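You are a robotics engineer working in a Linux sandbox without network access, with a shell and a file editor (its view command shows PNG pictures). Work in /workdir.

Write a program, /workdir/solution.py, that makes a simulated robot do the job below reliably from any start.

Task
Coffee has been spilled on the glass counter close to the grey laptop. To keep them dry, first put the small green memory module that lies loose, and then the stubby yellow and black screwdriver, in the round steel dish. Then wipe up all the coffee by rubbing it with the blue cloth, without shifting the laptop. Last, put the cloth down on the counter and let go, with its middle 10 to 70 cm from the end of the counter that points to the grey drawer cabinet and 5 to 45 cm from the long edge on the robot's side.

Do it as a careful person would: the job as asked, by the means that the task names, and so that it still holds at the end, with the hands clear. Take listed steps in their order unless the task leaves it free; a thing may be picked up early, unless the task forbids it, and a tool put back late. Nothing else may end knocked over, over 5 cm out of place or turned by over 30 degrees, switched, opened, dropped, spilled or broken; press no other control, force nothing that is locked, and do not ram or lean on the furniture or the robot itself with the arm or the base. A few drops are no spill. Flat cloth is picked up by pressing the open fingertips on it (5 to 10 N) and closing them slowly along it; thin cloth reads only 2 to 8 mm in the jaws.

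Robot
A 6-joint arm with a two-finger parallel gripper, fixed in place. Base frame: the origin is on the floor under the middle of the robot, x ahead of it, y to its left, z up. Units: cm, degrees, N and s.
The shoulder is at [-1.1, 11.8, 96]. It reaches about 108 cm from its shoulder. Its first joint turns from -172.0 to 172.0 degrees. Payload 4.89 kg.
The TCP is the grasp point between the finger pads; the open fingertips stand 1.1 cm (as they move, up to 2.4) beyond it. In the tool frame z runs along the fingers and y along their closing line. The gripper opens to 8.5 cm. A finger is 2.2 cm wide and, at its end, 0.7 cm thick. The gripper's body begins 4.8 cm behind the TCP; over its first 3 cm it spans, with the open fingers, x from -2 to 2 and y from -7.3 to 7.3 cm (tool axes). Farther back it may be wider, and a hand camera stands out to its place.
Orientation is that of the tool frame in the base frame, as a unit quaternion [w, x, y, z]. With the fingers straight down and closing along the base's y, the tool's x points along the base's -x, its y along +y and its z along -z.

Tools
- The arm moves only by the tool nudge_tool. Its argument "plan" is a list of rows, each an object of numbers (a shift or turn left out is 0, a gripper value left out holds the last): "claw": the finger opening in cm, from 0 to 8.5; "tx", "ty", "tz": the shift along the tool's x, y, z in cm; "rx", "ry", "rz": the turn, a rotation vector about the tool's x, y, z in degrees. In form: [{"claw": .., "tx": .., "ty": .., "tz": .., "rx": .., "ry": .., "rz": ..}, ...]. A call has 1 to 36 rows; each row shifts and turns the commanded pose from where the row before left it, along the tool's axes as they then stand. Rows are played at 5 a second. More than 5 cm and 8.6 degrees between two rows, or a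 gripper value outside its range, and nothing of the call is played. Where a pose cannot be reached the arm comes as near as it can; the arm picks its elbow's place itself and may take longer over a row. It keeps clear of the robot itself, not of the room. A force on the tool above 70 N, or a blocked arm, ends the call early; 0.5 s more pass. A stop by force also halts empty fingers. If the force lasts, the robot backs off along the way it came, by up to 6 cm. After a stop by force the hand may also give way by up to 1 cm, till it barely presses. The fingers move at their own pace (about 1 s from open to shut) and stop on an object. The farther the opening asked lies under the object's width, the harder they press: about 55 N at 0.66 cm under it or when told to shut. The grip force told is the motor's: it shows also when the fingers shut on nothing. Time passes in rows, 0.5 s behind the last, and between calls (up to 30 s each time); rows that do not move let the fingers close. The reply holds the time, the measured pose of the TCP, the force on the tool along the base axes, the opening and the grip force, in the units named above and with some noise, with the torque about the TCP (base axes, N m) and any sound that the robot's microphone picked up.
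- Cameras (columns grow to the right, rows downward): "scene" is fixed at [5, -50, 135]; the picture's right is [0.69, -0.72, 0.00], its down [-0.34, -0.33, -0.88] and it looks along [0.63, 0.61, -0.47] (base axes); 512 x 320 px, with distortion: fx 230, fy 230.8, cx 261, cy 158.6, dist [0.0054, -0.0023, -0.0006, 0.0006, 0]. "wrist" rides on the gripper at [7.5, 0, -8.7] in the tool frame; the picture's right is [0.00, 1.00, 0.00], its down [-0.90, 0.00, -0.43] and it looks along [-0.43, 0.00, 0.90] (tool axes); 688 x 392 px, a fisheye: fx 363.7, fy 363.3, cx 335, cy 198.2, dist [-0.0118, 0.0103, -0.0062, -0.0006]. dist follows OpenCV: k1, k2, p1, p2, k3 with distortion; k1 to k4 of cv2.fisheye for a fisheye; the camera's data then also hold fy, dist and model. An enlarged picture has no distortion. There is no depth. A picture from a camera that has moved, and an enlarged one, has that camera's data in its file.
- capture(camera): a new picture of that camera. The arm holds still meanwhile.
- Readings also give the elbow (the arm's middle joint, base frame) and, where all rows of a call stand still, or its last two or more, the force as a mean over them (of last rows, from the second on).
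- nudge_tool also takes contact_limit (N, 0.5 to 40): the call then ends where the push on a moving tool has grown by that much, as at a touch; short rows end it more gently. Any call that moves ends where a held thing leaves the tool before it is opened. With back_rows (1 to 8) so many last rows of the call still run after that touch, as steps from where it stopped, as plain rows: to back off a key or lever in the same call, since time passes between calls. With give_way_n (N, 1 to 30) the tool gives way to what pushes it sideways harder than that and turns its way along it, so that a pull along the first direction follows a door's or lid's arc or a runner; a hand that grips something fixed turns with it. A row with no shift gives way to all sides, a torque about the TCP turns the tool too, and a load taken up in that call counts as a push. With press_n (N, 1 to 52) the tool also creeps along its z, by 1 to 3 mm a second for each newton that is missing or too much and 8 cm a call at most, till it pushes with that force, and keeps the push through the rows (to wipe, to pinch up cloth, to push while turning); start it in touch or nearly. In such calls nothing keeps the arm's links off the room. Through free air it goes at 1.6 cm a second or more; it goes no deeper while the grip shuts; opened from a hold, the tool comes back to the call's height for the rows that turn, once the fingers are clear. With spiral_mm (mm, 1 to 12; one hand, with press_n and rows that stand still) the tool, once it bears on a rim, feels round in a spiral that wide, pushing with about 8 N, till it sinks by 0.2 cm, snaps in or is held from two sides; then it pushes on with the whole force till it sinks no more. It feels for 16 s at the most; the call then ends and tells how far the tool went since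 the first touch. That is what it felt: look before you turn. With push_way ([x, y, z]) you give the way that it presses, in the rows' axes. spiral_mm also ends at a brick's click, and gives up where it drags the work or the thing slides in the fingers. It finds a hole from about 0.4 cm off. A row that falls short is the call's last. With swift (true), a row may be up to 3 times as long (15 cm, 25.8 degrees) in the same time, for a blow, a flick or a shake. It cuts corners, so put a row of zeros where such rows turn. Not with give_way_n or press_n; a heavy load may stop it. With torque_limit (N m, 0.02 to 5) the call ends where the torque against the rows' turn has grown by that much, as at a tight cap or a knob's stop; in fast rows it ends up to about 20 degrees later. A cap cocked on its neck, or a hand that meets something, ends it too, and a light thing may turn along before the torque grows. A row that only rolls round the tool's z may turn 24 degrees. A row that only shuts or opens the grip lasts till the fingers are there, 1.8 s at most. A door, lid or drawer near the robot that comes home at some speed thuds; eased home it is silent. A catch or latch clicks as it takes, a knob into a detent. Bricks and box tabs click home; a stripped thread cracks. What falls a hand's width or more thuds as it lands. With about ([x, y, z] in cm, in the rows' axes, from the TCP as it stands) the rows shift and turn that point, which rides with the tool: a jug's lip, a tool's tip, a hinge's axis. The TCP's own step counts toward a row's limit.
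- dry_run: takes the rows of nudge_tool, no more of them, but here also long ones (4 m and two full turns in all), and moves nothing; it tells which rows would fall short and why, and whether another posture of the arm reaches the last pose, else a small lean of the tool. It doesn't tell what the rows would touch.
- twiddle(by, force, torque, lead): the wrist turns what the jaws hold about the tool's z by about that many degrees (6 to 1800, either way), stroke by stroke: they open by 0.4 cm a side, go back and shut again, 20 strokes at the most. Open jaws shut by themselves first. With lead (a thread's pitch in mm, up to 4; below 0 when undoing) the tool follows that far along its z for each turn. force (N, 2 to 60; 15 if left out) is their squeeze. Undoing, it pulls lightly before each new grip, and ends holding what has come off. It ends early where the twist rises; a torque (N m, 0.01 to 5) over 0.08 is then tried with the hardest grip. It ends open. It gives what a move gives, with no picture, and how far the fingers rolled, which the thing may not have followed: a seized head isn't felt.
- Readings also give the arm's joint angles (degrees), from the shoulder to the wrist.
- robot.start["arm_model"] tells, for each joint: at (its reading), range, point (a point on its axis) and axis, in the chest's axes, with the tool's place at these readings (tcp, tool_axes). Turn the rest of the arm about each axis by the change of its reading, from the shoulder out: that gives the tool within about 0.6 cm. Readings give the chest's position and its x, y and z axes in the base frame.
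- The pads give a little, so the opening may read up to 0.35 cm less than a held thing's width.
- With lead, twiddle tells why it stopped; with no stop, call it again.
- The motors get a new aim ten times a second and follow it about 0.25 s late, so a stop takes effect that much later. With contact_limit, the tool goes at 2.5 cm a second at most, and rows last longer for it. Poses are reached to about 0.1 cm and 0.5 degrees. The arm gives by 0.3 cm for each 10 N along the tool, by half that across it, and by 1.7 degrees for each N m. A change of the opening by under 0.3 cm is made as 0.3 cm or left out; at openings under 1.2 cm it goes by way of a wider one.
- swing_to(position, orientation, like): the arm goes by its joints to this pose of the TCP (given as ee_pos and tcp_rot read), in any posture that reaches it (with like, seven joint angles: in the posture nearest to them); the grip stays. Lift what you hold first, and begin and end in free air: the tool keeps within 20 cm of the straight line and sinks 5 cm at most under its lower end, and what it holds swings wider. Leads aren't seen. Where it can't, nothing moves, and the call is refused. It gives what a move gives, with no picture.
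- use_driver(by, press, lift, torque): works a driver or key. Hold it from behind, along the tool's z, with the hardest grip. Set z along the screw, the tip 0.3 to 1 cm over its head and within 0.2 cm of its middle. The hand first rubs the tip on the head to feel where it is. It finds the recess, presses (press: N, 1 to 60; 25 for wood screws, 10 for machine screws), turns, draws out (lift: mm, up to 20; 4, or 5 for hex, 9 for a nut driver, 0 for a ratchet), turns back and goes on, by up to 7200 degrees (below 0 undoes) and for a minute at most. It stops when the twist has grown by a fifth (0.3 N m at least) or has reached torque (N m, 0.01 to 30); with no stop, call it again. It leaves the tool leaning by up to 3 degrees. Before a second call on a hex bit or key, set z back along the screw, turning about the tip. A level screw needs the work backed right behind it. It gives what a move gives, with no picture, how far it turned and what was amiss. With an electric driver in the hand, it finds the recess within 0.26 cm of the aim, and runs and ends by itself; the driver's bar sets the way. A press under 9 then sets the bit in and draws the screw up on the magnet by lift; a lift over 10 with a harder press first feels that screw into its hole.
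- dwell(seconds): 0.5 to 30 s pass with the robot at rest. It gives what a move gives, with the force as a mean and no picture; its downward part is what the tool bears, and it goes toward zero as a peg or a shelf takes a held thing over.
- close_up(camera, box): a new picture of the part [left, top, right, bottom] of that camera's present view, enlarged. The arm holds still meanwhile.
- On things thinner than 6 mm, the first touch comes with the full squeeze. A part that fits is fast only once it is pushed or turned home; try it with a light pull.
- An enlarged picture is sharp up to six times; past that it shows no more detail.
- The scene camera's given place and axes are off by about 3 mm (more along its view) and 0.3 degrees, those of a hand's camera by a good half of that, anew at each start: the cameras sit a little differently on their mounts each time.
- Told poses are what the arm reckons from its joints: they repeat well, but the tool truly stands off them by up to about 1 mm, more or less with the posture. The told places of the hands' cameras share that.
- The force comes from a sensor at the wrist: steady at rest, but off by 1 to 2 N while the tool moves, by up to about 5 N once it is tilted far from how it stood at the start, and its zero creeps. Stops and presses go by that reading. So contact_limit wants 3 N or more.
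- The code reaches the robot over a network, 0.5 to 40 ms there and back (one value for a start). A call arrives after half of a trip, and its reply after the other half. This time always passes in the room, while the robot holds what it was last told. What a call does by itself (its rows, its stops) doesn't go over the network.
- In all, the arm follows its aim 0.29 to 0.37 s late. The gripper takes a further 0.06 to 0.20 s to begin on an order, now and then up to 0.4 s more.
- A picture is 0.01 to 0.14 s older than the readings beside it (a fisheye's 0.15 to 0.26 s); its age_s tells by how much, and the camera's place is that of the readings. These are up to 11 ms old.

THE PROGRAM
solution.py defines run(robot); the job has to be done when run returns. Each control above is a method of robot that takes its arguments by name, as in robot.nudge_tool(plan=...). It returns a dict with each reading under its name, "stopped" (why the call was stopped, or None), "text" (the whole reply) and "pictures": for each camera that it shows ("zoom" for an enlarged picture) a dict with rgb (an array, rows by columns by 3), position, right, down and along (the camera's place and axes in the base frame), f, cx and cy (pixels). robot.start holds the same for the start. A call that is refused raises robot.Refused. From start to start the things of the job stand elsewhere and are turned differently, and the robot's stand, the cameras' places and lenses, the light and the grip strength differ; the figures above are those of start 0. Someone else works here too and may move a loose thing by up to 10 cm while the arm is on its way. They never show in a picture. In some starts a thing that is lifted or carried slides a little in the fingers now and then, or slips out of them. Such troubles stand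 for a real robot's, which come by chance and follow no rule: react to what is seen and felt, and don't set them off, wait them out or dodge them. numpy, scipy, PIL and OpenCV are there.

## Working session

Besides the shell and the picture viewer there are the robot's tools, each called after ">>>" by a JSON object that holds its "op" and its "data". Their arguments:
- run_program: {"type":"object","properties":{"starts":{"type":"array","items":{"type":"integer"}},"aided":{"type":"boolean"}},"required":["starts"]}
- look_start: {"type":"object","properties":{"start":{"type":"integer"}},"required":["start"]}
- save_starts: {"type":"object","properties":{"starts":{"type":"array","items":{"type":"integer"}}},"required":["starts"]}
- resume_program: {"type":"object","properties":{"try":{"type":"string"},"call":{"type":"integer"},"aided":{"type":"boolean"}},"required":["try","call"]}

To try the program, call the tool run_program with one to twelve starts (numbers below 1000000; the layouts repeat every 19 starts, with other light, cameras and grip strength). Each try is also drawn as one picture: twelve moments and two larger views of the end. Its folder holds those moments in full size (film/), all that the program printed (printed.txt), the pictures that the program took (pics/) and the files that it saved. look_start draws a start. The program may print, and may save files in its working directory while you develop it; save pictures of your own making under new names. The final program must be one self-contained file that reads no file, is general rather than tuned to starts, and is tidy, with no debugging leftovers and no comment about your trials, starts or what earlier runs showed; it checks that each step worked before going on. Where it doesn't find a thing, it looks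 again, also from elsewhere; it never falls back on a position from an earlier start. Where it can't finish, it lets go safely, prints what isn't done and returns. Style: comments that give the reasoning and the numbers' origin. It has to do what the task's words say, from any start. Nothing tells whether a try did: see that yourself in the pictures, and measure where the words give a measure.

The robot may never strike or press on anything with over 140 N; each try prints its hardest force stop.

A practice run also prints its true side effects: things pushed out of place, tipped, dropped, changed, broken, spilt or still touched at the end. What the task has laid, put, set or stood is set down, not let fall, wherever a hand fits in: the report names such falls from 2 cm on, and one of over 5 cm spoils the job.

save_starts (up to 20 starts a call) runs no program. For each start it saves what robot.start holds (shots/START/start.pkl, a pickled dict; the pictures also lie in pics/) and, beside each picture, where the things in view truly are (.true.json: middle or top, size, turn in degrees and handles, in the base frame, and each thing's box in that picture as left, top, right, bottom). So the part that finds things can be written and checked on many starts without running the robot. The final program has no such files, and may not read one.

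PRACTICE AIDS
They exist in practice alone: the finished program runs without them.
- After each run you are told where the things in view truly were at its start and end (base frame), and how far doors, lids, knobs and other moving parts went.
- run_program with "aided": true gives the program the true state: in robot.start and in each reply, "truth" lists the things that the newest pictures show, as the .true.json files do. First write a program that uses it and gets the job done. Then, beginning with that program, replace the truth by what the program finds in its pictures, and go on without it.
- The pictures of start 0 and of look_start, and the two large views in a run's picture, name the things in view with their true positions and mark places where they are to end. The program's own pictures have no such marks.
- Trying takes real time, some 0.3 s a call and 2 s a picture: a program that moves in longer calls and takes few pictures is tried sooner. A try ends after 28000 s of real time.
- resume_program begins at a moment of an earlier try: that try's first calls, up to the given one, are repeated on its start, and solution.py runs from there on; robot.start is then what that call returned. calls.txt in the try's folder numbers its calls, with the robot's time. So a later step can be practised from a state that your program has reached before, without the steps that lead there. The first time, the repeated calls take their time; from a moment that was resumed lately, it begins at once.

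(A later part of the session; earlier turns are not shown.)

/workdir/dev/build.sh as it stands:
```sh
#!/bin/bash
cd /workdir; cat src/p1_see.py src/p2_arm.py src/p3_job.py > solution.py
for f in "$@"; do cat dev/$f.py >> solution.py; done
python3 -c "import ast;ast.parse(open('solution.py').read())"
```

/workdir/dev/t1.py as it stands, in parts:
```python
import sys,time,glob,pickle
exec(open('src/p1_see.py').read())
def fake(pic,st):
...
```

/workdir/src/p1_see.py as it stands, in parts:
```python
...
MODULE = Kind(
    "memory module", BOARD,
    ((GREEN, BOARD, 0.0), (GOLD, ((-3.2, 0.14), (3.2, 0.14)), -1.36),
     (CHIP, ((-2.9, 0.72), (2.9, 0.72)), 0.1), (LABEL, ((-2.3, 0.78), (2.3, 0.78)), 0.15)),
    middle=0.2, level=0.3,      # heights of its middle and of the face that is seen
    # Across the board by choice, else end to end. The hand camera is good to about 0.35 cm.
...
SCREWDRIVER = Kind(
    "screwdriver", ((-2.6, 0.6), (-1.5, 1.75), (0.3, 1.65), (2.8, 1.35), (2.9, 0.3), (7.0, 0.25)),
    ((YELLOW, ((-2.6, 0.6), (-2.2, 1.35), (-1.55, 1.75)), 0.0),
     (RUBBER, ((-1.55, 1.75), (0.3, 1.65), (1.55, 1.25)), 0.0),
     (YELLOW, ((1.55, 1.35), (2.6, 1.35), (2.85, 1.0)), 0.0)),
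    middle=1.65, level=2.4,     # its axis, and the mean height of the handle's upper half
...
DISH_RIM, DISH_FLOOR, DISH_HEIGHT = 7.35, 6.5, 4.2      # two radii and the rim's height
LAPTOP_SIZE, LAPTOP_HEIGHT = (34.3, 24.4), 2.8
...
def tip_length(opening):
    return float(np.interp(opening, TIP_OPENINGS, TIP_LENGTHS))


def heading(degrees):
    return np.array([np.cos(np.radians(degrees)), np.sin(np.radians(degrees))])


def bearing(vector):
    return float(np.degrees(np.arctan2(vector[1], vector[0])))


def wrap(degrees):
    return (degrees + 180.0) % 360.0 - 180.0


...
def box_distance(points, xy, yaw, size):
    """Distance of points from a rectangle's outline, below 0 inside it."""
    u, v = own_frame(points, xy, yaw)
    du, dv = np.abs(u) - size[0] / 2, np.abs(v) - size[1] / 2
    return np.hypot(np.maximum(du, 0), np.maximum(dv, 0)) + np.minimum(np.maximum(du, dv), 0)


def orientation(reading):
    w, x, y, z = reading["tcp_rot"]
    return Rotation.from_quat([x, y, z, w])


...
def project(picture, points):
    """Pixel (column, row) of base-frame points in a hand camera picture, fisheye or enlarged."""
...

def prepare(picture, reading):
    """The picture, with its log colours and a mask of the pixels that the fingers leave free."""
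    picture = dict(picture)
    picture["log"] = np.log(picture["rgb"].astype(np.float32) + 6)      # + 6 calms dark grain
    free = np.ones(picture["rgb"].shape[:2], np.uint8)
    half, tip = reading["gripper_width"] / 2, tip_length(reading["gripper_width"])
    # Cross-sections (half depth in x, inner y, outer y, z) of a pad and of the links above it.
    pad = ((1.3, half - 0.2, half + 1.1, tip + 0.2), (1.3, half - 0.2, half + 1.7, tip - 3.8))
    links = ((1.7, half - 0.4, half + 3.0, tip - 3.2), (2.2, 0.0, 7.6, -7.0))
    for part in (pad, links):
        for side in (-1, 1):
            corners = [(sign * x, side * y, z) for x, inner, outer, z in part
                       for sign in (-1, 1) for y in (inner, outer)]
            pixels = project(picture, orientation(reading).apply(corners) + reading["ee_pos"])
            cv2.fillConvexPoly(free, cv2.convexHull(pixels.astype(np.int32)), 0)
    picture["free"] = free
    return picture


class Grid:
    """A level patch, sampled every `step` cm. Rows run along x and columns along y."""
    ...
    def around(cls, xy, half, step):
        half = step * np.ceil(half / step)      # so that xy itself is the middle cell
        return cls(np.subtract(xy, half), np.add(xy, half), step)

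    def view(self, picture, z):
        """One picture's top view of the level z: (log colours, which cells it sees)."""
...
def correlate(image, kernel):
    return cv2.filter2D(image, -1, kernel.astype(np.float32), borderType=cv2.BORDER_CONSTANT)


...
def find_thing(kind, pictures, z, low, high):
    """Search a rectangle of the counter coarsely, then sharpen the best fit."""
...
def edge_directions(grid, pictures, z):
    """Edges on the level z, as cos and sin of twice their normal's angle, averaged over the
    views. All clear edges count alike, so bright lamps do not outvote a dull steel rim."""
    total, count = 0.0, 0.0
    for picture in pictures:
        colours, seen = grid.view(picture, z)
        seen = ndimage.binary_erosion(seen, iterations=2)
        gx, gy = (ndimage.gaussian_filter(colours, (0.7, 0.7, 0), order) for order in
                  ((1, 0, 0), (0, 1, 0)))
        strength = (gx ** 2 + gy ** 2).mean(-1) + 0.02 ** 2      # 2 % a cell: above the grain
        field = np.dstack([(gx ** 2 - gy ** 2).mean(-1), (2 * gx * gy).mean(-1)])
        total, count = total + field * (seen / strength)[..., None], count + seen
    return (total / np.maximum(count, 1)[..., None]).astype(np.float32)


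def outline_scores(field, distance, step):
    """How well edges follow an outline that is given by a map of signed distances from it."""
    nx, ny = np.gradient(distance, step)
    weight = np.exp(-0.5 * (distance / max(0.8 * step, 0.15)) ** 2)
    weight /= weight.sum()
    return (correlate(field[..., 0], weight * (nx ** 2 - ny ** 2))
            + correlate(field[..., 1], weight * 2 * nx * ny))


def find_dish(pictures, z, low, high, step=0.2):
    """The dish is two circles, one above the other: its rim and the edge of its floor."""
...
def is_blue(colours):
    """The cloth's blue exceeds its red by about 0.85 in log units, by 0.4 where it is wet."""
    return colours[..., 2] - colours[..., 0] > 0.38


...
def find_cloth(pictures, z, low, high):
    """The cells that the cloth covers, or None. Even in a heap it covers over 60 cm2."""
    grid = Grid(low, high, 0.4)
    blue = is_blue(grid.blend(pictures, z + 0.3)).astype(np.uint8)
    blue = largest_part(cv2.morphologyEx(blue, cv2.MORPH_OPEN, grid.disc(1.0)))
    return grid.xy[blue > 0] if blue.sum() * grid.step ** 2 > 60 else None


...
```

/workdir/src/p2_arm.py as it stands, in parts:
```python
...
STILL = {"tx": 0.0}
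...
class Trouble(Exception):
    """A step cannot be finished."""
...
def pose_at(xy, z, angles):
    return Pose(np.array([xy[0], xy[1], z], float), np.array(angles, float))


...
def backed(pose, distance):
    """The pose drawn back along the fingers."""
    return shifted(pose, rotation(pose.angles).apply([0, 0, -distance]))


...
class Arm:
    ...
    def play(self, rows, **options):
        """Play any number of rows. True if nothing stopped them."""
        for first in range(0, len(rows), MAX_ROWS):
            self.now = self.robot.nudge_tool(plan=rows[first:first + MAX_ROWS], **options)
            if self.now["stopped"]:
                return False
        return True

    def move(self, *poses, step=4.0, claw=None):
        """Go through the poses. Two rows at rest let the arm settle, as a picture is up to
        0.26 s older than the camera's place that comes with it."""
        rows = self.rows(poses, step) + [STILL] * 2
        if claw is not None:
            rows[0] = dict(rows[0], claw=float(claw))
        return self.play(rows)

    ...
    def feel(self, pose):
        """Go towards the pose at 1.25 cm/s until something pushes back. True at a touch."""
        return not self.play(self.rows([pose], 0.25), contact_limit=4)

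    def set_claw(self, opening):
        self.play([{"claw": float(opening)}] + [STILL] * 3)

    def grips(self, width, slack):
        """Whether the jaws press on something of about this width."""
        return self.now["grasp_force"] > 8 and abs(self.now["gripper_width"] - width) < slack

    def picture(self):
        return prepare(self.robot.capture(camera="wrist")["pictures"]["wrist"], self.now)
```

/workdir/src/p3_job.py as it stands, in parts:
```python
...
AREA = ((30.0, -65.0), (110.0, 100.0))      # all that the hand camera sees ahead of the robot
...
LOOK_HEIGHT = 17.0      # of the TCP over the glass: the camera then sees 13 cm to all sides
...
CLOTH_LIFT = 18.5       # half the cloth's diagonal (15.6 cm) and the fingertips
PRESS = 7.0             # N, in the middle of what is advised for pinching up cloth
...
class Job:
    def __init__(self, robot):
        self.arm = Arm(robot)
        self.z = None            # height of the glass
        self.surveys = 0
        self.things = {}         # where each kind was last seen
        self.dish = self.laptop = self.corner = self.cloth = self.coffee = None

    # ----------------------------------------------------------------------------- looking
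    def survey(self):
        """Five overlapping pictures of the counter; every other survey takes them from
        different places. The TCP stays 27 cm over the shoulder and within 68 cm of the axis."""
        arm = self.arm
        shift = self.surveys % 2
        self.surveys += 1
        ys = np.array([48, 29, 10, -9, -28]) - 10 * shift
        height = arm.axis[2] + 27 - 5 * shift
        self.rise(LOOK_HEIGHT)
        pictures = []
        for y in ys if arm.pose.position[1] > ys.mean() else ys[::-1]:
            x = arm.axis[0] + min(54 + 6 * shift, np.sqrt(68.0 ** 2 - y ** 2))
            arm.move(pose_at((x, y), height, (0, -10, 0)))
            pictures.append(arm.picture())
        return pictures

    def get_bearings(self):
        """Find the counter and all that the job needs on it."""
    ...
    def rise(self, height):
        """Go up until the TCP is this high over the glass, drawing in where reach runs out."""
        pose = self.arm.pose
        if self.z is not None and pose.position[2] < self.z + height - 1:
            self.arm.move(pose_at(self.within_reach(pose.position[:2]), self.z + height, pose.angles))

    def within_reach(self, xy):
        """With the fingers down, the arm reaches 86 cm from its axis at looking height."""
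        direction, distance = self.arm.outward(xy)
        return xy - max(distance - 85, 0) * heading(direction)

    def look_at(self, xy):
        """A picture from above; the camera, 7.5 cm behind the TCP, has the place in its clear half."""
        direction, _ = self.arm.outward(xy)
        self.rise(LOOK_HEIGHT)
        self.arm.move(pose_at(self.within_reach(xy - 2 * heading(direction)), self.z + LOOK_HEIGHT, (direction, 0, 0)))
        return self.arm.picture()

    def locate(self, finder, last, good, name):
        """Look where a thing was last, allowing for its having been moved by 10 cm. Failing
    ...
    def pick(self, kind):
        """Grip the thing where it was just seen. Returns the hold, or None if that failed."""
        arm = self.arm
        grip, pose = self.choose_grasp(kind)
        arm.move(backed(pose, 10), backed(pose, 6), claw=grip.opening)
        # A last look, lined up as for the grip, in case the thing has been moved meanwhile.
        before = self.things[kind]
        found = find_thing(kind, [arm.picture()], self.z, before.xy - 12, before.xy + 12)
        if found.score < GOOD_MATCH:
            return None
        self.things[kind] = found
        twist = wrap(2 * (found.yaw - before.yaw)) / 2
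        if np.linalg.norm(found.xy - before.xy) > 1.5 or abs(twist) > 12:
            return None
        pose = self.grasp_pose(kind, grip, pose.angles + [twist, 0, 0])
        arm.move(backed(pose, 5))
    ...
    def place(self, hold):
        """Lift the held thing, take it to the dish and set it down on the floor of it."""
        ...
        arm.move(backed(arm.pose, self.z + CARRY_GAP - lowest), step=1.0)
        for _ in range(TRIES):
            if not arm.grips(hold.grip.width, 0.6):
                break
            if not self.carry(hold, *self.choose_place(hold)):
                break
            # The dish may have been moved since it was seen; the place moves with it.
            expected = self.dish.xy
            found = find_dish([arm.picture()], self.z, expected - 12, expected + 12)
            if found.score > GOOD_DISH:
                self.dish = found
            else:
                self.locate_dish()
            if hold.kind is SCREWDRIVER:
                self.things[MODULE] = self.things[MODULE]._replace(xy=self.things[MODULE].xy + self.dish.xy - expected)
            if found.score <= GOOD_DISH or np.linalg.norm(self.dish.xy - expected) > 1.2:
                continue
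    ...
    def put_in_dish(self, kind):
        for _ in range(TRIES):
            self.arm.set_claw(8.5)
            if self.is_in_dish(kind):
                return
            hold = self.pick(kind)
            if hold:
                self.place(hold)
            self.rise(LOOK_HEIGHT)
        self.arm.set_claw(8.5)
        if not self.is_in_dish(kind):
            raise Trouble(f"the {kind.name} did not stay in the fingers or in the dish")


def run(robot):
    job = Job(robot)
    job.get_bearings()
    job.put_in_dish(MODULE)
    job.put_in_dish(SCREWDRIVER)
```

>>> {"op": "run_program", "data": {"starts": [0], "aided": true}}

```text
start 0: the program ran to its end; ended at 83 s after 52 calls; force stops 0; side effects: memorygb is still touched; picture: runs/009_start0/film.png
truly, at the start (base frame, cm): eight gigabyte memory module middle [61.7, 27.6, 80.2], turned -23.0 degrees; steel parts dish middle [95.8, -12.3, 82.1], turned -141.0 degrees; stubby screwdriver middle [59.0, -5.2, 81.6], turned 77.0 degrees; cleaning cloth middle [74.2, 43.8, 80.1], its own corners [[62.4, 54.5, 80.1], [63.4, 32.7, 80.2], [85.4, 33.6, 80.1], [84.4, 55.3, 80.2]], 100% lying open; left counter top top [75.0, 46.0, 80.0], turned -90.0 degrees; kitchen scale tare button middle [55.8, 61.9, 81.9], slid to -0.0 (shut 0.0, open 0.2)
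truly, at the end (base frame, cm): eight gigabyte memory module middle [90.4, -11.8, 94.8], turned -8.0 degrees; steel parts dish middle [95.8, -12.3, 82.1], turned -141.0 degrees; stubby screwdriver middle [59.0, -5.2, 81.6], turned 77.0 degrees; cleaning cloth middle [74.2, 43.8, 80.1], its own corners [[62.4, 54.5, 80.1], [63.4, 32.7, 80.2], [85.4, 33.6, 80.1], [84.4, 55.3, 80.2]], 100% lying open; left counter top top [75.0, 46.0, 80.0], turned -90.0 degrees; laptop screw middle [79.7, -26.9, 80.2], turned -30.0 degrees; rear left corner screw middle [70.0, -14.9, 82.2], turned -82.0 degrees; adapter box middle [83.3, -17.6, 65.5], turned -89.0 degrees; adapter box middle [83.9, -5.2, 65.5], turned -87.0 degrees; adapter box middle [84.8, -29.5, 65.5], turned -92.0 degrees; base cover middle [60.3, -32.3, 82.7], turned -85.0 degrees; adapter box middle [84.9, 6.8, 65.5], turned -93.0 degrees; laptop lid middle [60.3, -32.3, 80.5], turned to -0.0 degrees (shut 0.0, open 135.0); laptop middle [60.4, -32.3, 81.6], turned -85.0 degrees; drive case box middle [65.7, -15.7, 62.5], turned -89.0 degrees; hub box middle [66.6, -2.2, 62.7], turned -95.0 degrees
truly, parts that move: kitchen scale tare button slides from 0 (shut) to 2 (open) mm: -0 at the start, -0 to -0 on the way, -0 at the end; spray bottle trigger turns from 0 (shut) to 20 (open) degrees: -0 at the start, -0 to -0 on the way, -0 at the end; laptop lid turns from 0 (shut) to 135 (open) degrees: -0 at the start, -0 to -0 on the way, -0 at the end; disc tray slides from 0 (shut) to 115 (open) mm: 0 at the start, 0 to 0 on the way, 0 at the end; eject key slides from 0 (shut) to 1 (open) mm: -0 at the start, -0 to -0 on the way, -0 at the end
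Traceback (most recent call last):
  File "solution.py", line 839, in run
    _run(r)
    ~~~~^^^
  File "solution.py", line 793, in run
    job.put_in_dish(MODULE)
    ~~~~~~~~~~~~~~~^^^^^^^^
  File "solution.py", line 830, in g
    r=f(*a,**k); _p('  '+name,*[_f(x) for x in a if isinstance(x,(Kind,Hold))],'->',_f(r)); return r
  File "solution.py", line 783, in put_in_dish
    self.place(hold)
    ~~~~~~~~~~^^^^^^
  File "solution.py", line 830, in g
    r=f(*a,**k); _p('  '+name,*[_f(x) for x in a if isinstance(x,(Kind,Hold))],'->',_f(r)); return r
  File "solution.py", line 757, in place
    self.locate_dish()
    ~~~~~~~~~~~~~~~~^^
  File "solution.py", line 599, in locate_dish
    self.dish, _ = self.locate(find_dish, self.dish, GOOD_DISH, "dish")
                   ~~~~~~~~~~~^^^^^^^^^^^^^^^^^^^^^^^^^^^^^^^^^^^^^^^^^
  File "solution.py", line 596, in locate
    raise Trouble(f"the {name} was not found")
<run_path>.Trouble: the dish was not found
```

```bash
cd /workdir && cat runs/009_start0/log.txt; cat dev/mont.py; ls runs/009_start0/pics
```

```text
    #1 t1 n4 [35.59, 33.31, 109.41] F [0.0, -0.1, 0.1] w 8.53 0.1 
    #2 t4 n9 [54.16, 48.02, 122.94] F [-0.5, 0.0, 0.2] w 8.53 0.0 
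      TRUE emory module [61.7, 27.6, 80.2] -23.0 0 
      TRUE l parts dish [95.8, -12.3, 82.1] -141.0 0 
      TRUE  screwdriver [59.0, -5.2, 81.6] 77.0 0 
      TRUE eaning cloth [74.2, 43.8, 80.1]   1.0
    #3 picture
    #4 t6 n7 [59.97, 28.96, 123.08] F [-0.3, 0.2, -0.2] w 8.53 0.0 
    #5 picture
    #6 t8 n7 [59.99, 10.05, 123.04] F [-0.6, 0.8, 0.1] w 8.53 0.1 
    #7 picture
    #8 t10 n7 [59.88, -8.99, 122.84] F [-0.3, 0.3, 0.2] w 8.53 0.1 
    #9 picture
    #10 t12 n7 [59.91, -27.99, 123.0] F [-0.7, 0.3, 0.2] w 8.53 0.1 
      TRUE emory module [53.2, -39.0, 81.9] -85.0 0 
    #11 picture
  find_level -> 79.75
  find_corner -> Found(49.17,84.59,-89,s1.00)
  find_cloth -> arr(2999, 2)~[73.7 43.6]
  find_dish -> Found(95.85,-12.55,0,s0.64)
  find_laptop -> Found(60.00,-32.50,96,s0.68)
  find_coffee -> arr(519, 2)~[79.1  1.9]
  find_thing memory module -> Found(61.40,27.25,-22,s0.85)
  find_thing screwdriver -> Found(58.15,-7.60,76,s0.88)
    #12 t20 n4 [59.91, -27.98, 123.0] F [-0.5, 0.2, 0.2] w 8.53 0.1 
    #13 t24 n18 [59.44, 26.33, 96.77] F [-0.1, 0.1, -0.3] w 8.53 0.0 
    #14 picture
  find_thing memory module -> Found(61.50,27.40,-24,s0.89)
  find_dish -> Found(68.35,17.05,0,s0.24)
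  IS_IN_DISH memory module -> False
    #15 dry every row is in reach
  CHOOSE_GRASP memory module -> ((0,3.00,4.80),Pose([61.5 27.4 81.9],[-24.   0.   0.]))
    #16 t28 n11 [61.58, 27.38, 87.86] F [0.2, -0.1, 0.1] w 4.84 0.0 
    #17 picture
  find_thing memory module -> Found(61.50,27.50,-22,s0.87)
    #18 t30 n3 [61.46, 27.48, 86.88] F [0.5, 0.1, 0.1] w 4.84 0.1 
    #19 t34 n25 [61.48, 27.49, 82.12] F [-0.1, 0.0, 0.4] w 4.84 0.0 stopped in row 22: the force on the tool changed by as much as was asked; the commanded pose now lies on the r
    #20 t36 n3 [61.47, 27.51, 82.32] F [0.1, -0.1, -0.1] w 4.84 0.1 
    #21 t38 n4 [61.47, 27.52, 82.35] F [0.3, 0.0, 0.1] w 3.0 31.5 
  PICK memory module -> Hold(memory module,0)
    #22 t40 n7 [61.48, 27.51, 87.25] F [0.5, 0.0, -0.6] w 3.0 31.4 
    #23 dry every row is in reach
  CHOOSE_PLACE Hold(memory module,0) -> ([ 95.6 -15.3],[-7.94 -0.09 -0.13])
  ROUTE -> [89.51 10.7 ]
    #24 t47 n33 [95.43, -15.44, 87.18] F [0.0, 0.1, -0.5] w 3.0 31.2 
      TRUE emory module [95.6, -15.4, 85.0] -8.0 0 
    #25 picture
  find_dish -> Found(95.70,-12.30,0,s0.44)
    #26 t48 n5 [89.77, -14.4, 97.03] F [-0.1, -0.1, -0.8] w 3.0 31.3 
    #27 t50 n3 [90.17, -11.76, 96.98] F [0.3, -0.4, 0.2] w 3.0 31.5 
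      TRUE emory module [90.3, -11.8, 94.8] -8.0 0 
    #28 picture
  find_dish -> Found(95.90,-12.30,0,s0.44)
    #29 t53 n13 [62.31, -37.99, 117.85] F [-0.4, 0.4, -0.1] w 3.0 31.0 
      TRUE emory module [62.1, -38.0, 115.7] 0.0 10 
    #30 picture
    #31 t55 n7 [65.92, -19.02, 117.95] F [-0.7, -0.2, 0.1] w 3.0 31.0 
      TRUE emory module [65.7, -19.0, 115.8] 0.0 10 
    #32 picture
    #33 t57 n7 [65.97, -0.01, 117.88] F [-0.6, 0.1, -0.5] w 3.0 31.8 
      TRUE emory module [65.8, 0.0, 115.7] 0.0 10 
    #34 picture
    #35 t59 n7 [65.95, 19.0, 118.06] F [-0.9, 0.0, 0.2] w 3.0 31.4 
      TRUE emory module [65.8, 19.0, 115.9] 0.0 10 
    #36 picture
    #37 t61 n7 [62.49, 38.01, 117.93] F [-0.6, -0.2, 0.0] w 3.0 31.5 
      TRUE emory module [62.3, 38.0, 115.8] 0.0 10 
    #38 picture
  find_dish -> Found(95.45,-12.35,0,s0.30)
    #39 t66 n18 [90.23, -11.7, 97.06] F [0.5, 0.2, -0.4] w 3.0 31.5 
      TRUE emory module [90.4, -11.7, 94.9] -8.0 0 
    #40 picture
  find_dish -> Found(95.90,-12.50,0,s0.40)
    #41 t70 n13 [60.01, -28.08, 122.98] F [0.5, 0.4, -0.2] w 3.0 31.8 
      TRUE emory module [59.8, -28.1, 120.8] 0.0 10 
    #42 picture
    #43 t72 n7 [60.06, -8.95, 123.0] F [-0.5, 0.6, -0.4] w 3.0 31.6 
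      TRUE emory module [59.9, -9.0, 120.8] 0.0 10 
    #44 picture
    #45 t74 n7 [59.95, 10.03, 122.9] F [-0.2, 0.3, -0.3] w 3.0 31.5 
      TRUE emory module [59.8, 10.0, 120.7] 0.0 10 
    #46 picture
    #47 t76 n7 [60.12, 28.97, 123.02] F [-0.1, 0.1, -0.4] w 3.0 31.6 
      TRUE emory module [59.9, 29.0, 120.9] 0.0 10 
    #48 picture
    #49 t78 n7 [54.11, 48.01, 122.96] F [-0.5, 0.4, -0.1] w 3.0 31.3 
      TRUE emory module [53.9, 48.0, 120.8] 0.0 10 
    #50 picture
  find_dish -> Found(95.45,-12.55,0,s0.41)
    #51 t83 n21 [90.16, -11.82, 96.94] F [0.5, -0.1, -0.3] w 3.0 31.2 
      TRUE emory module [90.4, -11.8, 94.8] -8.0 0 
    #52 picture
  find_dish -> Found(95.90,-12.30,0,s0.42)
Traceback (most recent call last):
  File "solution.py", line 839, in run
    _run(r)
    ~~~~^^^
  File "solution.py", line 793, in run
    job.put_in_dish(MODULE)
    ~~~~~~~~~~~~~~~^^^^^^^^
  File "solution.py", line 830, in g
    r=f(*a,**k); _p('  '+name,*[_f(x) for x in a if isinstance(x,(Kind,Hold))],'->',_f(r)); return r
  File "solution.py", line 783, in put_in_dish
    self.place(hold)
    ~~~~~~~~~~^^^^^^
  File "solution.py", line 830, in g
    r=f(*a,**k); _p('  '+name,*[_f(x) for x in a if isinstance(x,(Kind,Hold))],'->',_f(r)); return r
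  File "solution.py", line 757, in place
    self.locate_dish()
    ~~~~~~~~~~~~~~~~^^
  File "solution.py", line 599, in locate_dish
    self.dish, _ = self.locate(find_dish, self.dish, GOOD_DISH, "dish")
                   ~~~~~~~~~~~^^^^^^^^^^^^^^^^^^^^^^^^^^^^^^^^^^^^^^^^^
  File "solution.py", line 596, in locate
    raise Trouble(f"the {name} was not found")
<run_path>.Trouble: the dish was not found
import sys,cv2,glob,numpy as np
# usage: mont.py out cols width files...
out,cols,w=sys.argv[1],int(sys.argv[2]),int(sys.argv[3]); fs=sys.argv[4:]
ims=[cv2.imread(f) for f in fs]
h=max(int(im.shape[0]*w/im.shape[1]) for im in ims)
T=[]
for f,im in zip(fs,ims):
    im=cv2.resize(im,(w,int(im.shape[0]*w/im.shape[1])),interpolation=cv2.INTER_AREA if im.shape[1]>w else cv2.INTER_CUBIC)
    t=np.zeros((h,w,3),np.uint8); t[:im.shape[0]]=im
    p=f.split('/'); cv2.putText(t,(p[1][4:]+' ' if p[0]=='runs' else '')+p[-1][:-4],(3,14),0,.45,(0,0,255),1); T.append(t)
while len(T)%cols: T.append(np.zeros_like(T[0]))
cv2.imwrite(out,np.vstack([np.hstack(T[i:i+cols]) for i in range(0,len(T),cols)]))
000_scene.json
000_scene.png
000_wrist.json
000_wrist.png
003_wrist.json
003_wrist.png
006_wrist.json
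006_wrist.png
008_wrist.json
008_wrist.png
010_wrist.json
010_wrist.png
013_wrist.json
013_wrist.png
017_wrist.json
017_wrist.png
021_wrist.json
021_wrist.png
032_wrist.json
032_wrist.png
035_wrist.json
035_wrist.png
038_wrist.json
038_wrist.png
040_wrist.json
040_wrist.png
042_wrist.json
042_wrist.png
045_wrist.json
045_wrist.png
047_wrist.json
047_wrist.png
050_wrist.json
050_wrist.png
052_wrist.json
052_wrist.png
055_wrist.json
055_wrist.png
057_wrist.json
057_wrist.png
059_wrist.json
059_wrist.png
062_wrist.json
062_wrist.png
065_wrist.json
065_wrist.png
```

```bash
cd /workdir && python3 dev/mont.py tmp/m.png 2 688 runs/009_start0/pics/0{17,21,32,35}_wrist.png
```

```text
(no output)
```

View /workdir/tmp/m.png

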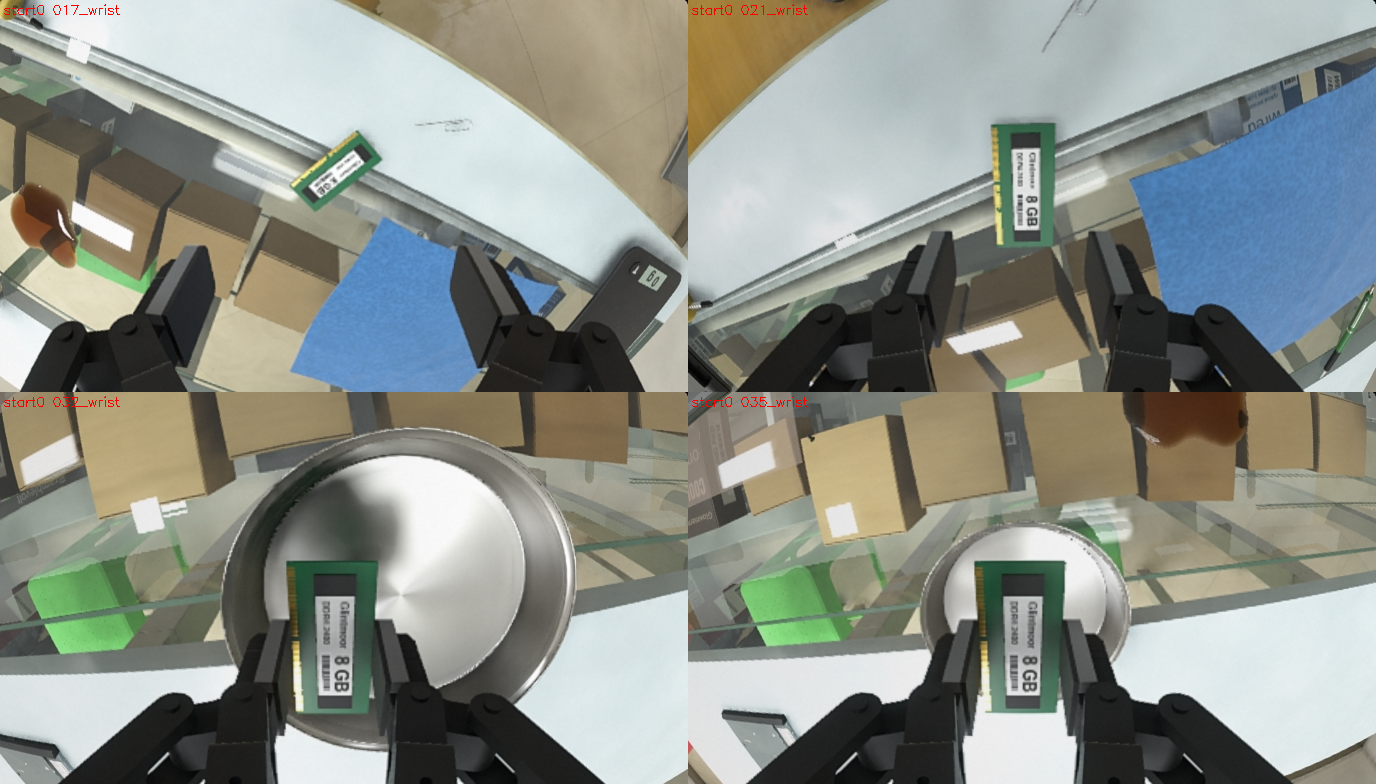

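```bash
cd /workdir && python3 - <<'E'
import re
s=open('src/p1_see.py').read()
s=s.replace('''def prepare(picture, reading):
    """The picture, with its log colours and a mask of the pixels that the fingers leave free."""
''','''def prepare(picture, reading, load=None):
    """The picture, with its log colours and a mask of the pixels that are hidden neither by
    the fingers nor by the load, which is given as points in the tool frame."""
''')
s=s.replace('''    for part in (pad, links):
        for side in (-1, 1):
            corners = [(sign * x, side * y, z) for x, inner, outer, z in part
                       for sign in (-1, 1) for y in (inner, outer)]
            pixels = project(picture, orientation(reading).apply(corners) + reading["ee_pos"])
            cv2.fillConvexPoly(free, cv2.convexHull(pixels.astype(np.int32)), 0)
''','''    bodies = [[(sign * x, side * y, z) for x, inner, outer, z in part for sign in (-1, 1) for y in (inner, outer)]
              for part in (pad, links) for side in (-1, 1)]
    for corners in bodies + ([] if load is None else [load]):
        pixels = project(picture, orientation(reading).apply(corners) + reading["ee_pos"])
        cv2.fillConvexPoly(free, cv2.convexHull(pixels.astype(np.int32)), 0)
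''')
s=s.replace('''    """Edges on the level z, as cos and sin of twice their normal's angle, averaged over the
    views. All clear edges count alike, so bright lamps do not outvote a dull steel rim."""''','''    """Edges on the level z, as cos and sin of twice their normal's angle, averaged over the
    views, and as a third layer which cells are seen at all. All clear edges count alike, so
    bright lamps do not outvote a dull steel rim."""''')
s=s.replace('''    return (total / np.maximum(count, 1)[..., None]).astype(np.float32)
''','''    return np.dstack([total / np.maximum(count, 1)[..., None], count > 0]).astype(np.float32)
''')
s=s.replace('''    """How well edges follow an outline that is given by a map of signed distances from it."""''','''    """How well edges follow an outline that is given by a map of signed distances from it.
    Up to 40 % of the outline may be hidden without loss."""''')
s=s.replace('''    return (correlate(field[..., 0], weight * (nx ** 2 - ny ** 2))
            + correlate(field[..., 1], weight * 2 * nx * ny))
''','''    fit = correlate(field[..., 0], weight * (nx ** 2 - ny ** 2)) + correlate(field[..., 1], weight * 2 * nx * ny)
    return fit / np.maximum(correlate(field[..., 2], weight), 0.6)
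''')
open('src/p1_see.py','w').write(s)
E
cat dev/t1.py dev/t2.py
```

```text
import sys,time,glob,pickle
exec(open('src/p1_see.py').read())
def fake(pic,st):
    w=st['pictures']['wrist']; M=lambda p:np.array([p['right'],p['down'],p['along']]).T
    dR=Rotation.from_matrix(M(pic)@M(w).T); R=dR*orientation(st); x,y,z,q=R.as_quat()
    return prepare(pic,dict(gripper_width=8.5,tcp_rot=[q,x,y,z],ee_pos=pic['position']+dR.apply(np.array(st['ee_pos'])-w['position'])))
def load(pats=('runs/00[78]_start*',)):
    D=[]
    for d in sorted(sum((glob.glob(p) for p in pats),[]),key=lambda s:int(s.split('start')[1])):
        out=pickle.load(open(d+'/out.pkl','rb')); T={}
        for n,r in out:
            for t in r.get('truth',[]): T[t['name']]=t
        g=lambda k:[v for n,v in T.items() if k in n][0]
        top=np.array(g('left counter')['top'])
        D.append(dict(n=int(d.split('start')[1]),module=g('memory'),driver=g('stubby'),dish=g('dish'),cloth=g('cloth'),off=top[:2]-[75,46],
          survey=[fake(r['pictures']['wrist'],out[0][1]) for n,r in out if n=='survey'],
          pics={n:fake(list(r['pictures'].values())[0],out[0][1]) for n,r in out if n not in('survey','start')}))
    return D
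def err(f,t): return '%5.2f %5.2f %4.0f s%.2f'%(*(f.xy-t['centre'][:2]),wrap(f.yaw-t['yaw']),f.score)
LO,HI=(32,-60),(108,95)
if __name__=='__main__':
  D=load()
  p=D[0]['survey'][2]; im=p['rgb'].copy(); im[p['free']==0,0]=200; cv2.imwrite('tmp/m.png',im[...,::-1])
  for d in D:
    S=d['survey']; t=[time.time()]
    z=find_level(S,LO,HI); t.append(time.time())
    m=find_thing(MODULE,S,80,LO,HI); s=find_thing(SCREWDRIVER,S,80,LO,HI); t.append(time.time())
    di=find_dish(S,80,LO,HI); t.append(time.time()); l=find_laptop(S,80,LO,HI); t.append(time.time())
    c=find_cloth(S,80,LO,HI); k=find_corner(S,80,LO,HI)
    print(d['n'],'z',z,'M',err(m,d['module']),'S',err(s,d['driver']),'D',np.round(di.xy-d['dish']['centre'][:2],1),round(di.score,2),'L',l.xy-d['off'],l.yaw,round(l.score,2),'C',np.round(c.mean(0)-d['cloth']['centre'][:2],1),'K',np.round(k.xy-d['off'],1),round(k.yaw),np.round(np.diff(t),1) if d['n']==0 else '')
exec(open('dev/t1.py').read().split("if __name__")[0])
D=load()
def e2(f,t,du): 
    t=dict(t); t['centre']=np.array(t['centre'][:2])+du*heading(t['yaw']); return err(f,t)
for d in D:
    S=d['survey']; o=''
    c=np.array(d['driver']['centre'][:2])
    for pics in (S,[d['pics']['stubby']]):
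        f=find_thing(SCREWDRIVER,pics,80,c-12,c+12); o+=' | '+e2(f,d['driver'],-2.3)+' tip %.2f/%.2f'%(black_tip(pics,80,f),black_tip(pics,80,f._replace(yaw=f.yaw+180)))
    k=find_corner(S,80,LO,HI); g=Grid(LO,HI,.3); cf=find_coffee(S,80,g,np.minimum(*own_frame(g.xy,k.xy,k.yaw))>1)
    # false scores: search pictures that do not show the thing nearby
    fs=[]
    for kind,key in ((MODULE,'module'),(SCREWDRIVER,'driver')):
        b=0
        for p in d['pics']['memory'],d['pics']['stubby'],d['pics']['dish']:
            p=dict(p); p['free']=p['free'].copy(); uv=project(p,np.array(d[key]['centre'])); cv2.circle(p['free'],tuple(int(v) for v in uv),int(7.5*363/np.linalg.norm(p['position']-d[key]['centre'])),0,-1)
            c=p['position'][:2]+[9,0]; b=max(b,find_thing(kind,[p],80,c-15,c+15).score)
        fs.append(round(b,2))
    fd=max(find_dish([p],80,p['position'][:2]+[-6,-15],p['position'][:2]+[24,15]).score for p in (d['pics']['memory'],d['pics']['stubby']) if np.linalg.norm(p['position'][:2]-d['dish']['centre'][:2])>33) if d['n']!=17 else 0
    print(d['n'],o,'K',np.round(k.xy-d['off'],1),round(k.yaw),'cof',np.round(cf.mean(0)-d['off'],1),round(len(cf)*.09),'false',fs,round(fd,2))
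```

```bash
cd /workdir && python3 - <<'E'
s=open('src/p2_arm.py').read()
s=s.replace('''    def picture(self):
        return prepare(self.robot.capture(camera="wrist")["pictures"]["wrist"], self.now)
''','''    def picture(self, load=None):
        return prepare(self.robot.capture(camera="wrist")["pictures"]["wrist"], self.now, load)
''')
open('src/p2_arm.py','w').write(s)
s=open('src/p3_job.py').read()
s=s.replace('''        self.things = {}         # where each kind was last seen
''','''        self.things = {}         # where each kind was last seen
        self.hold = None         # the module or screwdriver, while it is in the fingers
''')
s=s.replace('''            pictures.append(arm.picture())
        return pictures
''','''            pictures.append(self.picture())
        return pictures
''')
s=s.replace('''    def survey(self):''','''    def picture(self):
        """A hand camera picture in which a held thing, from underside to top, is masked."""
        if self.hold is None:
            return self.arm.picture()
        points = self.hold.points
        return self.arm.picture(np.vstack([points, points - [0, 0, 2 * self.hold.kind.middle]]))

    def survey(self):''')
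s=s.replace("        return self.arm.picture()\n\n    def locate(","        return self.picture()\n\n    def locate(")
s=s.replace("find_thing(kind, [arm.picture()]","find_thing(kind, [self.picture()]").replace("find_dish([arm.picture()]","find_dish([self.picture()]")
s=s.replace('''            hold = self.pick(kind)
            if hold:
                self.place(hold)
''','''            self.hold = self.pick(kind)
            if self.hold:
                self.place(self.hold)
                self.hold = None
''')
s=s[:s.index('\n\ndef run(robot)')]
s+='''
    # ------------------------------------------------------------------ cloth and coffee
    def views_round(self, xy, height, offsets):
        """Pictures of a place with the camera above it, shifted by each (outward, sideways)."""
        direction, _ = self.arm.outward(xy)
        self.rise(LOOK_HEIGHT)
        pictures = []
        for outward, sideways in offsets:
            spot = xy + outward * heading(direction) + sideways * heading(direction + 90)
            self.arm.move(pose_at(self.within_reach(spot), self.z + height, (direction, -10, 0)))
            pictures.append(self.picture())
        return pictures

    def locate_cloth(self):
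        """The cloth's middle. From 28 cm up all of it is in view, even if moved by 10 cm."""
        last = self.cloth.mean(0)
        cells = find_cloth(self.views_round(last, 28, ((-2, -5), (-2, 5))), self.z, last - 30, last + 30)
        if cells is None:
            cells = find_cloth(self.survey(), self.z, *AREA)
        if cells is None:
            raise Trouble("the cloth was not found")
        self.cloth = cells
        return cells.mean(0)

    def holds_cloth(self):
        return self.arm.grips(0.9, 0.8)

    def pinch(self):
        """Pinch the cloth up by its middle. True if it then hangs from the fingers."""
        arm = self.arm
        arm.set_claw(8.5)
        middle = self.locate_cloth()
        pose = pose_at(middle, self.z + tip_length(8.5), (arm.outward(middle)[0], 0, 0))
        arm.move(backed(pose, 15), backed(pose, 6), step=3.0)
        arm.move(backed(pose, 1.5), step=1.0)
        if not arm.feel(backed(pose, -0.8)):
            return False
        # With the fingertips on the counter nobody moves the cloth: is it still under them?
        grid = Grid.around(middle, 20, 0.4)
        colours, seen = grid.view(self.picture(), self.z + 0.3)
        expected = seen & (cKDTree(self.cloth).query(grid.xy)[0] < grid.step)
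        if (is_blue(colours) & expected).sum() < 0.7 * expected.sum():
            return False
        # The hand rises as the fingertips come forward, so that they slide along the glass.
        openings = np.linspace(8.5, 0.0, 26)
        rows = [{"claw": float(new), "tz": tip_length(old) - tip_length(new)}
                for old, new in zip(openings, openings[1:])]
        arm.play([STILL] * 5 + rows + [STILL] * 4, press_n=PRESS)
        if not self.holds_cloth():
            return False
        arm.move(pose_at(middle, self.z + CLOTH_LIFT, pose.angles), step=1.5)
        return self.holds_cloth()

    def clearance(self, points):
        """Distance of points from the dish and the laptop."""
        return np.minimum(np.linalg.norm(points - self.dish.xy, axis=-1) - DISH_RIM,
                          box_distance(points, self.laptop.xy, self.laptop.yaw, LAPTOP_SIZE))

    def bring_down(self, xy, yaw):
        """Carry the hanging cloth to xy and lower it until the fingertips bear on the glass."""
        arm = self.arm
        pose = pose_at(xy, self.z + tip_length(0.0), (yaw, 0, 0))
        above = pose_at(xy, self.z + CLOTH_LIFT, pose.angles)
        if arm.move(above, step=2.5):
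            arm.play([STILL] * 4)      # it stops swinging
            if arm.move(backed(pose, 2.2), step=1.2):
                arm.feel(backed(pose, -0.8))
        return self.holds_cloth()

    def strokes(self, cells, yaw):
        """A zigzag over the wet cells and 2 cm round them, in lines 1.8 cm apart, which is
        less than a fingertip is wide. It stays 3 cm off the dish and the laptop."""
        hull = cv2.convexHull(cells.astype(np.float32))
        middle = cells.mean(0)
        span = np.linalg.norm(cells - middle, axis=1).max() + 2
        points = []
        for line, v in enumerate(np.arange(-span, span, 1.8)):
            row = middle + v * heading(yaw + 90) + np.arange(-span, span, 0.5)[:, None] * heading(yaw)
            inside = np.array([cv2.pointPolygonTest(hull, tuple(map(float, point)), True) > -2 for point in row])
            row = row[inside & (self.clearance(row) > 3)]
            points += list(row[::-1] if line % 2 else row)
        return np.array(points)

    def rub(self, points):
        """Press the cloth on the glass and draw it through the points at 5 cm/s."""
        arm = self.arm
        path = np.vstack([arm.pose.position[:2], points])
        travelled = np.concatenate([[0], np.cumsum(np.linalg.norm(np.diff(path, axis=0), axis=1))])
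        marks = np.linspace(0, travelled[-1], int(travelled[-1]) + 2)
        path = np.stack([np.interp(marks, travelled, coordinate) for coordinate in path.T], -1)
        steps = orientation(arm.now).inv().apply(np.pad(np.diff(path, axis=0), ((0, 0), (0, 1))))
        return arm.play([STILL] * 3 + [{"tx": float(x), "ty": float(y)} for x, y, _ in steps], press_n=PRESS)

    def wipe(self, cells):
        """Rub the wet cells three times over. True if the cloth stayed in the fingers."""
        arm = self.arm
        # The cloth spreads about 10 cm as it lands, and must not come down in the dish.
        middle = cells.mean(0)
        spots = Grid.around(middle, 12, 0.5).xy.reshape(-1, 2)
        cost = np.linalg.norm(spots - middle, axis=1) + 3 * np.maximum(10 - self.clearance(spots), 0)
        outward, _ = arm.outward(middle)
        # The shut fingers are slimmest across their closing line: that side faces the dish.
        yaw = outward + np.clip(wrap(2 * (bearing(self.dish.xy - middle) - outward)) / 2, -80, 80)
        if not self.bring_down(spots[np.argmin(cost)], yaw):
            return False
        for turn in (0, 90, 45):
            points = self.strokes(cells, yaw + turn)
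            ends = np.linalg.norm(points[[0, -1]] - arm.pose.position[:2], axis=1)
            if not self.rub(points if ends[0] < ends[1] else points[::-1]) or not self.holds_cloth():
                return False
        self.rub([spots[np.argmin(cost)]])
        arm.move(pose_at(arm.pose.position, self.z + CLOTH_LIFT, arm.pose.angles), step=1.5)
        return True

    def lay_down(self, xy):
        arm = self.arm
        self.bring_down(xy, arm.outward(xy)[0])
        self.release_cloth()

    def release_cloth(self):
        arm = self.arm
        self.cloth = arm.pose.position[None, :2]
        arm.move(backed(arm.pose, 0.6))
        arm.set_claw(5.0)
        self.rise(LOOK_HEIGHT)

    def inspect(self):
        middle = self.coffee.mean(0)
        self.arm.set_claw(8.5)
        return self.views_round(middle, 20, ((-5, -5), (-5, 5), (3, 5), (3, -5)))


def run(robot):
    job = Job(robot)
    job.get_bearings()
    home = job.cloth.mean(0)
    job.put_in_dish(MODULE)
    job.put_in_dish(SCREWDRIVER)
    job.inspect()
    for _ in range(3):
        if job.pinch():
            break
        job.rise(LOOK_HEIGHT)
    job.wipe(job.coffee)
    job.lay_down(home)
    job.inspect()
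    job.locate_cloth()
'''
open('src/p3_job.py','w').write(s)
E
dev/build.sh hooks
```

```text
(no output)
```

>>> {"op": "run_program", "data": {"starts": [0,16], "aided": true}}

```text
start 0: the program ran to its end; ended at 271 s after 121 calls; force stops 0; side effects: none; picture: runs/010_start0/film.png
truly, at the start (base frame, cm): eight gigabyte memory module middle [61.7, 27.6, 80.2], turned -23.0 degrees; steel parts dish middle [95.8, -12.3, 82.1], turned -141.0 degrees; stubby screwdriver middle [59.0, -5.2, 81.6], turned 77.0 degrees; cleaning cloth middle [74.2, 43.8, 80.1], its own corners [[62.4, 54.5, 80.1], [63.4, 32.7, 80.2], [85.4, 33.6, 80.1], [84.4, 55.3, 80.2]], 100% lying open; left counter top top [75.0, 46.0, 80.0], turned -90.0 degrees; kitchen scale tare button middle [55.8, 61.9, 81.9], slid to -0.0 (shut 0.0, open 0.2)
truly, at the end (base frame, cm): eight gigabyte memory module middle [96.6, -9.7, 81.6], turned -8.0 degrees; steel parts dish middle [95.8, -12.3, 82.1], turned -141.0 degrees; stubby screwdriver middle [95.8, -14.1, 83.0], turned -8.0 degrees; cleaning cloth middle [73.3, 44.3, 81.7], its own corners [[72.0, 45.6, 80.4], [70.9, 41.7, 80.1], [74.7, 47.9, 80.7], [72.5, 46.2, 80.1]], 19% lying open; left counter top top [75.0, 46.0, 80.0], turned -90.0 degrees; kitchen scale tare button middle [55.8, 61.9, 81.9], slid to -0.0 (shut 0.0, open 0.2); eject pin middle [54.8, 33.2, 80.0], turned -55.0 degrees; kitchen scale middle [64.0, 68.0, 80.9], turned -86.0 degrees; pen middle [91.0, 52.0, 80.5], turned -20.0 degrees; spray bottle middle [88.0, 70.0, 93.5], turned 110.0 degrees
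truly, parts that move: kitchen scale tare button slides from 0 (shut) to 2 (open) mm: -0 at the start, -0 to -0 on the way, -0 at the end; spray bottle trigger turns from 0 (shut) to 20 (open) degrees: -0 at the start, -0 to -0 on the way, -0 at the end; laptop lid turns from 0 (shut) to 135 (open) degrees: -0 at the start, -0 to -0 on the way, -0 at the end; disc tray slides from 0 (shut) to 115 (open) mm: 0 at the start, 0 to 0 on the way, 0 at the end; eject key slides from 0 (shut) to 1 (open) mm: -0 at the start, -0 to -0 on the way, -0 at the end; far left sliding door slides from 0 (shut) to 500 (open) mm: 0 at the start, 0 to 0 on the way, 0 at the end

start 16: the program ran to its end; ended at 299 s after 141 calls; force stops 0; side effects: none; picture: runs/010_start16/film.png
truly, at the start (base frame, cm): eight gigabyte memory module middle [86.1, 39.6, 80.2], turned 147.0 degrees; steel parts dish middle [80.4, -7.3, 82.1], turned -180.0 degrees; stubby screwdriver middle [63.8, 17.9, 81.6], turned 110.0 degrees; cleaning cloth middle [69.2, 48.8, 80.1], its own corners [[57.4, 59.5, 80.1], [58.4, 37.7, 80.2], [80.4, 38.6, 80.1], [79.4, 60.3, 80.2]], 100% lying open; left counter top top [70.0, 51.0, 80.0], turned -90.0 degrees; service cover middle [47.7, -26.3, 82.7], turned -85.0 degrees; base cover middle [55.3, -27.3, 82.7], turned -85.0 degrees; laptop middle [55.4, -27.3, 81.6], turned -85.0 degrees; laptop lid middle [55.3, -27.3, 80.5], turned to -0.0 degrees (shut 0.0, open 135.0)
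truly, at the end (base frame, cm): eight gigabyte memory module middle [80.0, -9.6, 81.6], turned 174.0 degrees; steel parts dish middle [80.4, -7.3, 82.1], turned -180.0 degrees; stubby screwdriver middle [80.2, -5.3, 83.0], turned 175.0 degrees; cleaning cloth middle [69.5, 49.3, 82.3], its own corners [[65.3, 47.4, 81.6], [62.9, 44.6, 80.5], [70.8, 51.4, 80.1], [73.2, 50.3, 80.1]], 16% lying open; left counter top top [70.0, 51.0, 80.0], turned -90.0 degrees; base cover middle [55.3, -27.3, 82.7], turned -85.0 degrees; laptop middle [55.4, -27.3, 81.6], turned -85.0 degrees; four gigabyte memory module middle [48.2, -34.0, 81.9], turned -85.0 degrees; laptop lid middle [55.3, -27.3, 80.5], turned to -0.0 degrees (shut 0.0, open 135.0); service cover middle [47.7, -26.3, 82.7], turned -85.0 degrees; tester screwdriver middle [58.8, -51.9, 80.9], turned -177.0 degrees
truly, parts that move: laptop lid turns from 0 (shut) to 135 (open) degrees: -0 at the start, -0 to -0 on the way, -0 at the end; spray bottle trigger turns from 0 (shut) to 20 (open) degrees: -0 at the start, -0 to -0 on the way, -0 at the end; kitchen scale tare button slides from 0 (shut) to 2 (open) mm: -0 at the start, -0 to -0 on the way, -0 at the end; far left sliding door slides from 0 (shut) to 500 (open) mm: 0 at the start, 0 to 0 on the way, 0 at the end
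Traceback (most recent call last):
  File "solution.py", line 990, in run
    _run(r)
    ~~~~^^^
  File "solution.py", line 945, in run
    job.locate_cloth()
    ~~~~~~~~~~~~~~~~^^
  File "solution.py", line 819, in locate_cloth
    raise Trouble("the cloth was not found")
<run_path>.Trouble: the cloth was not found
```

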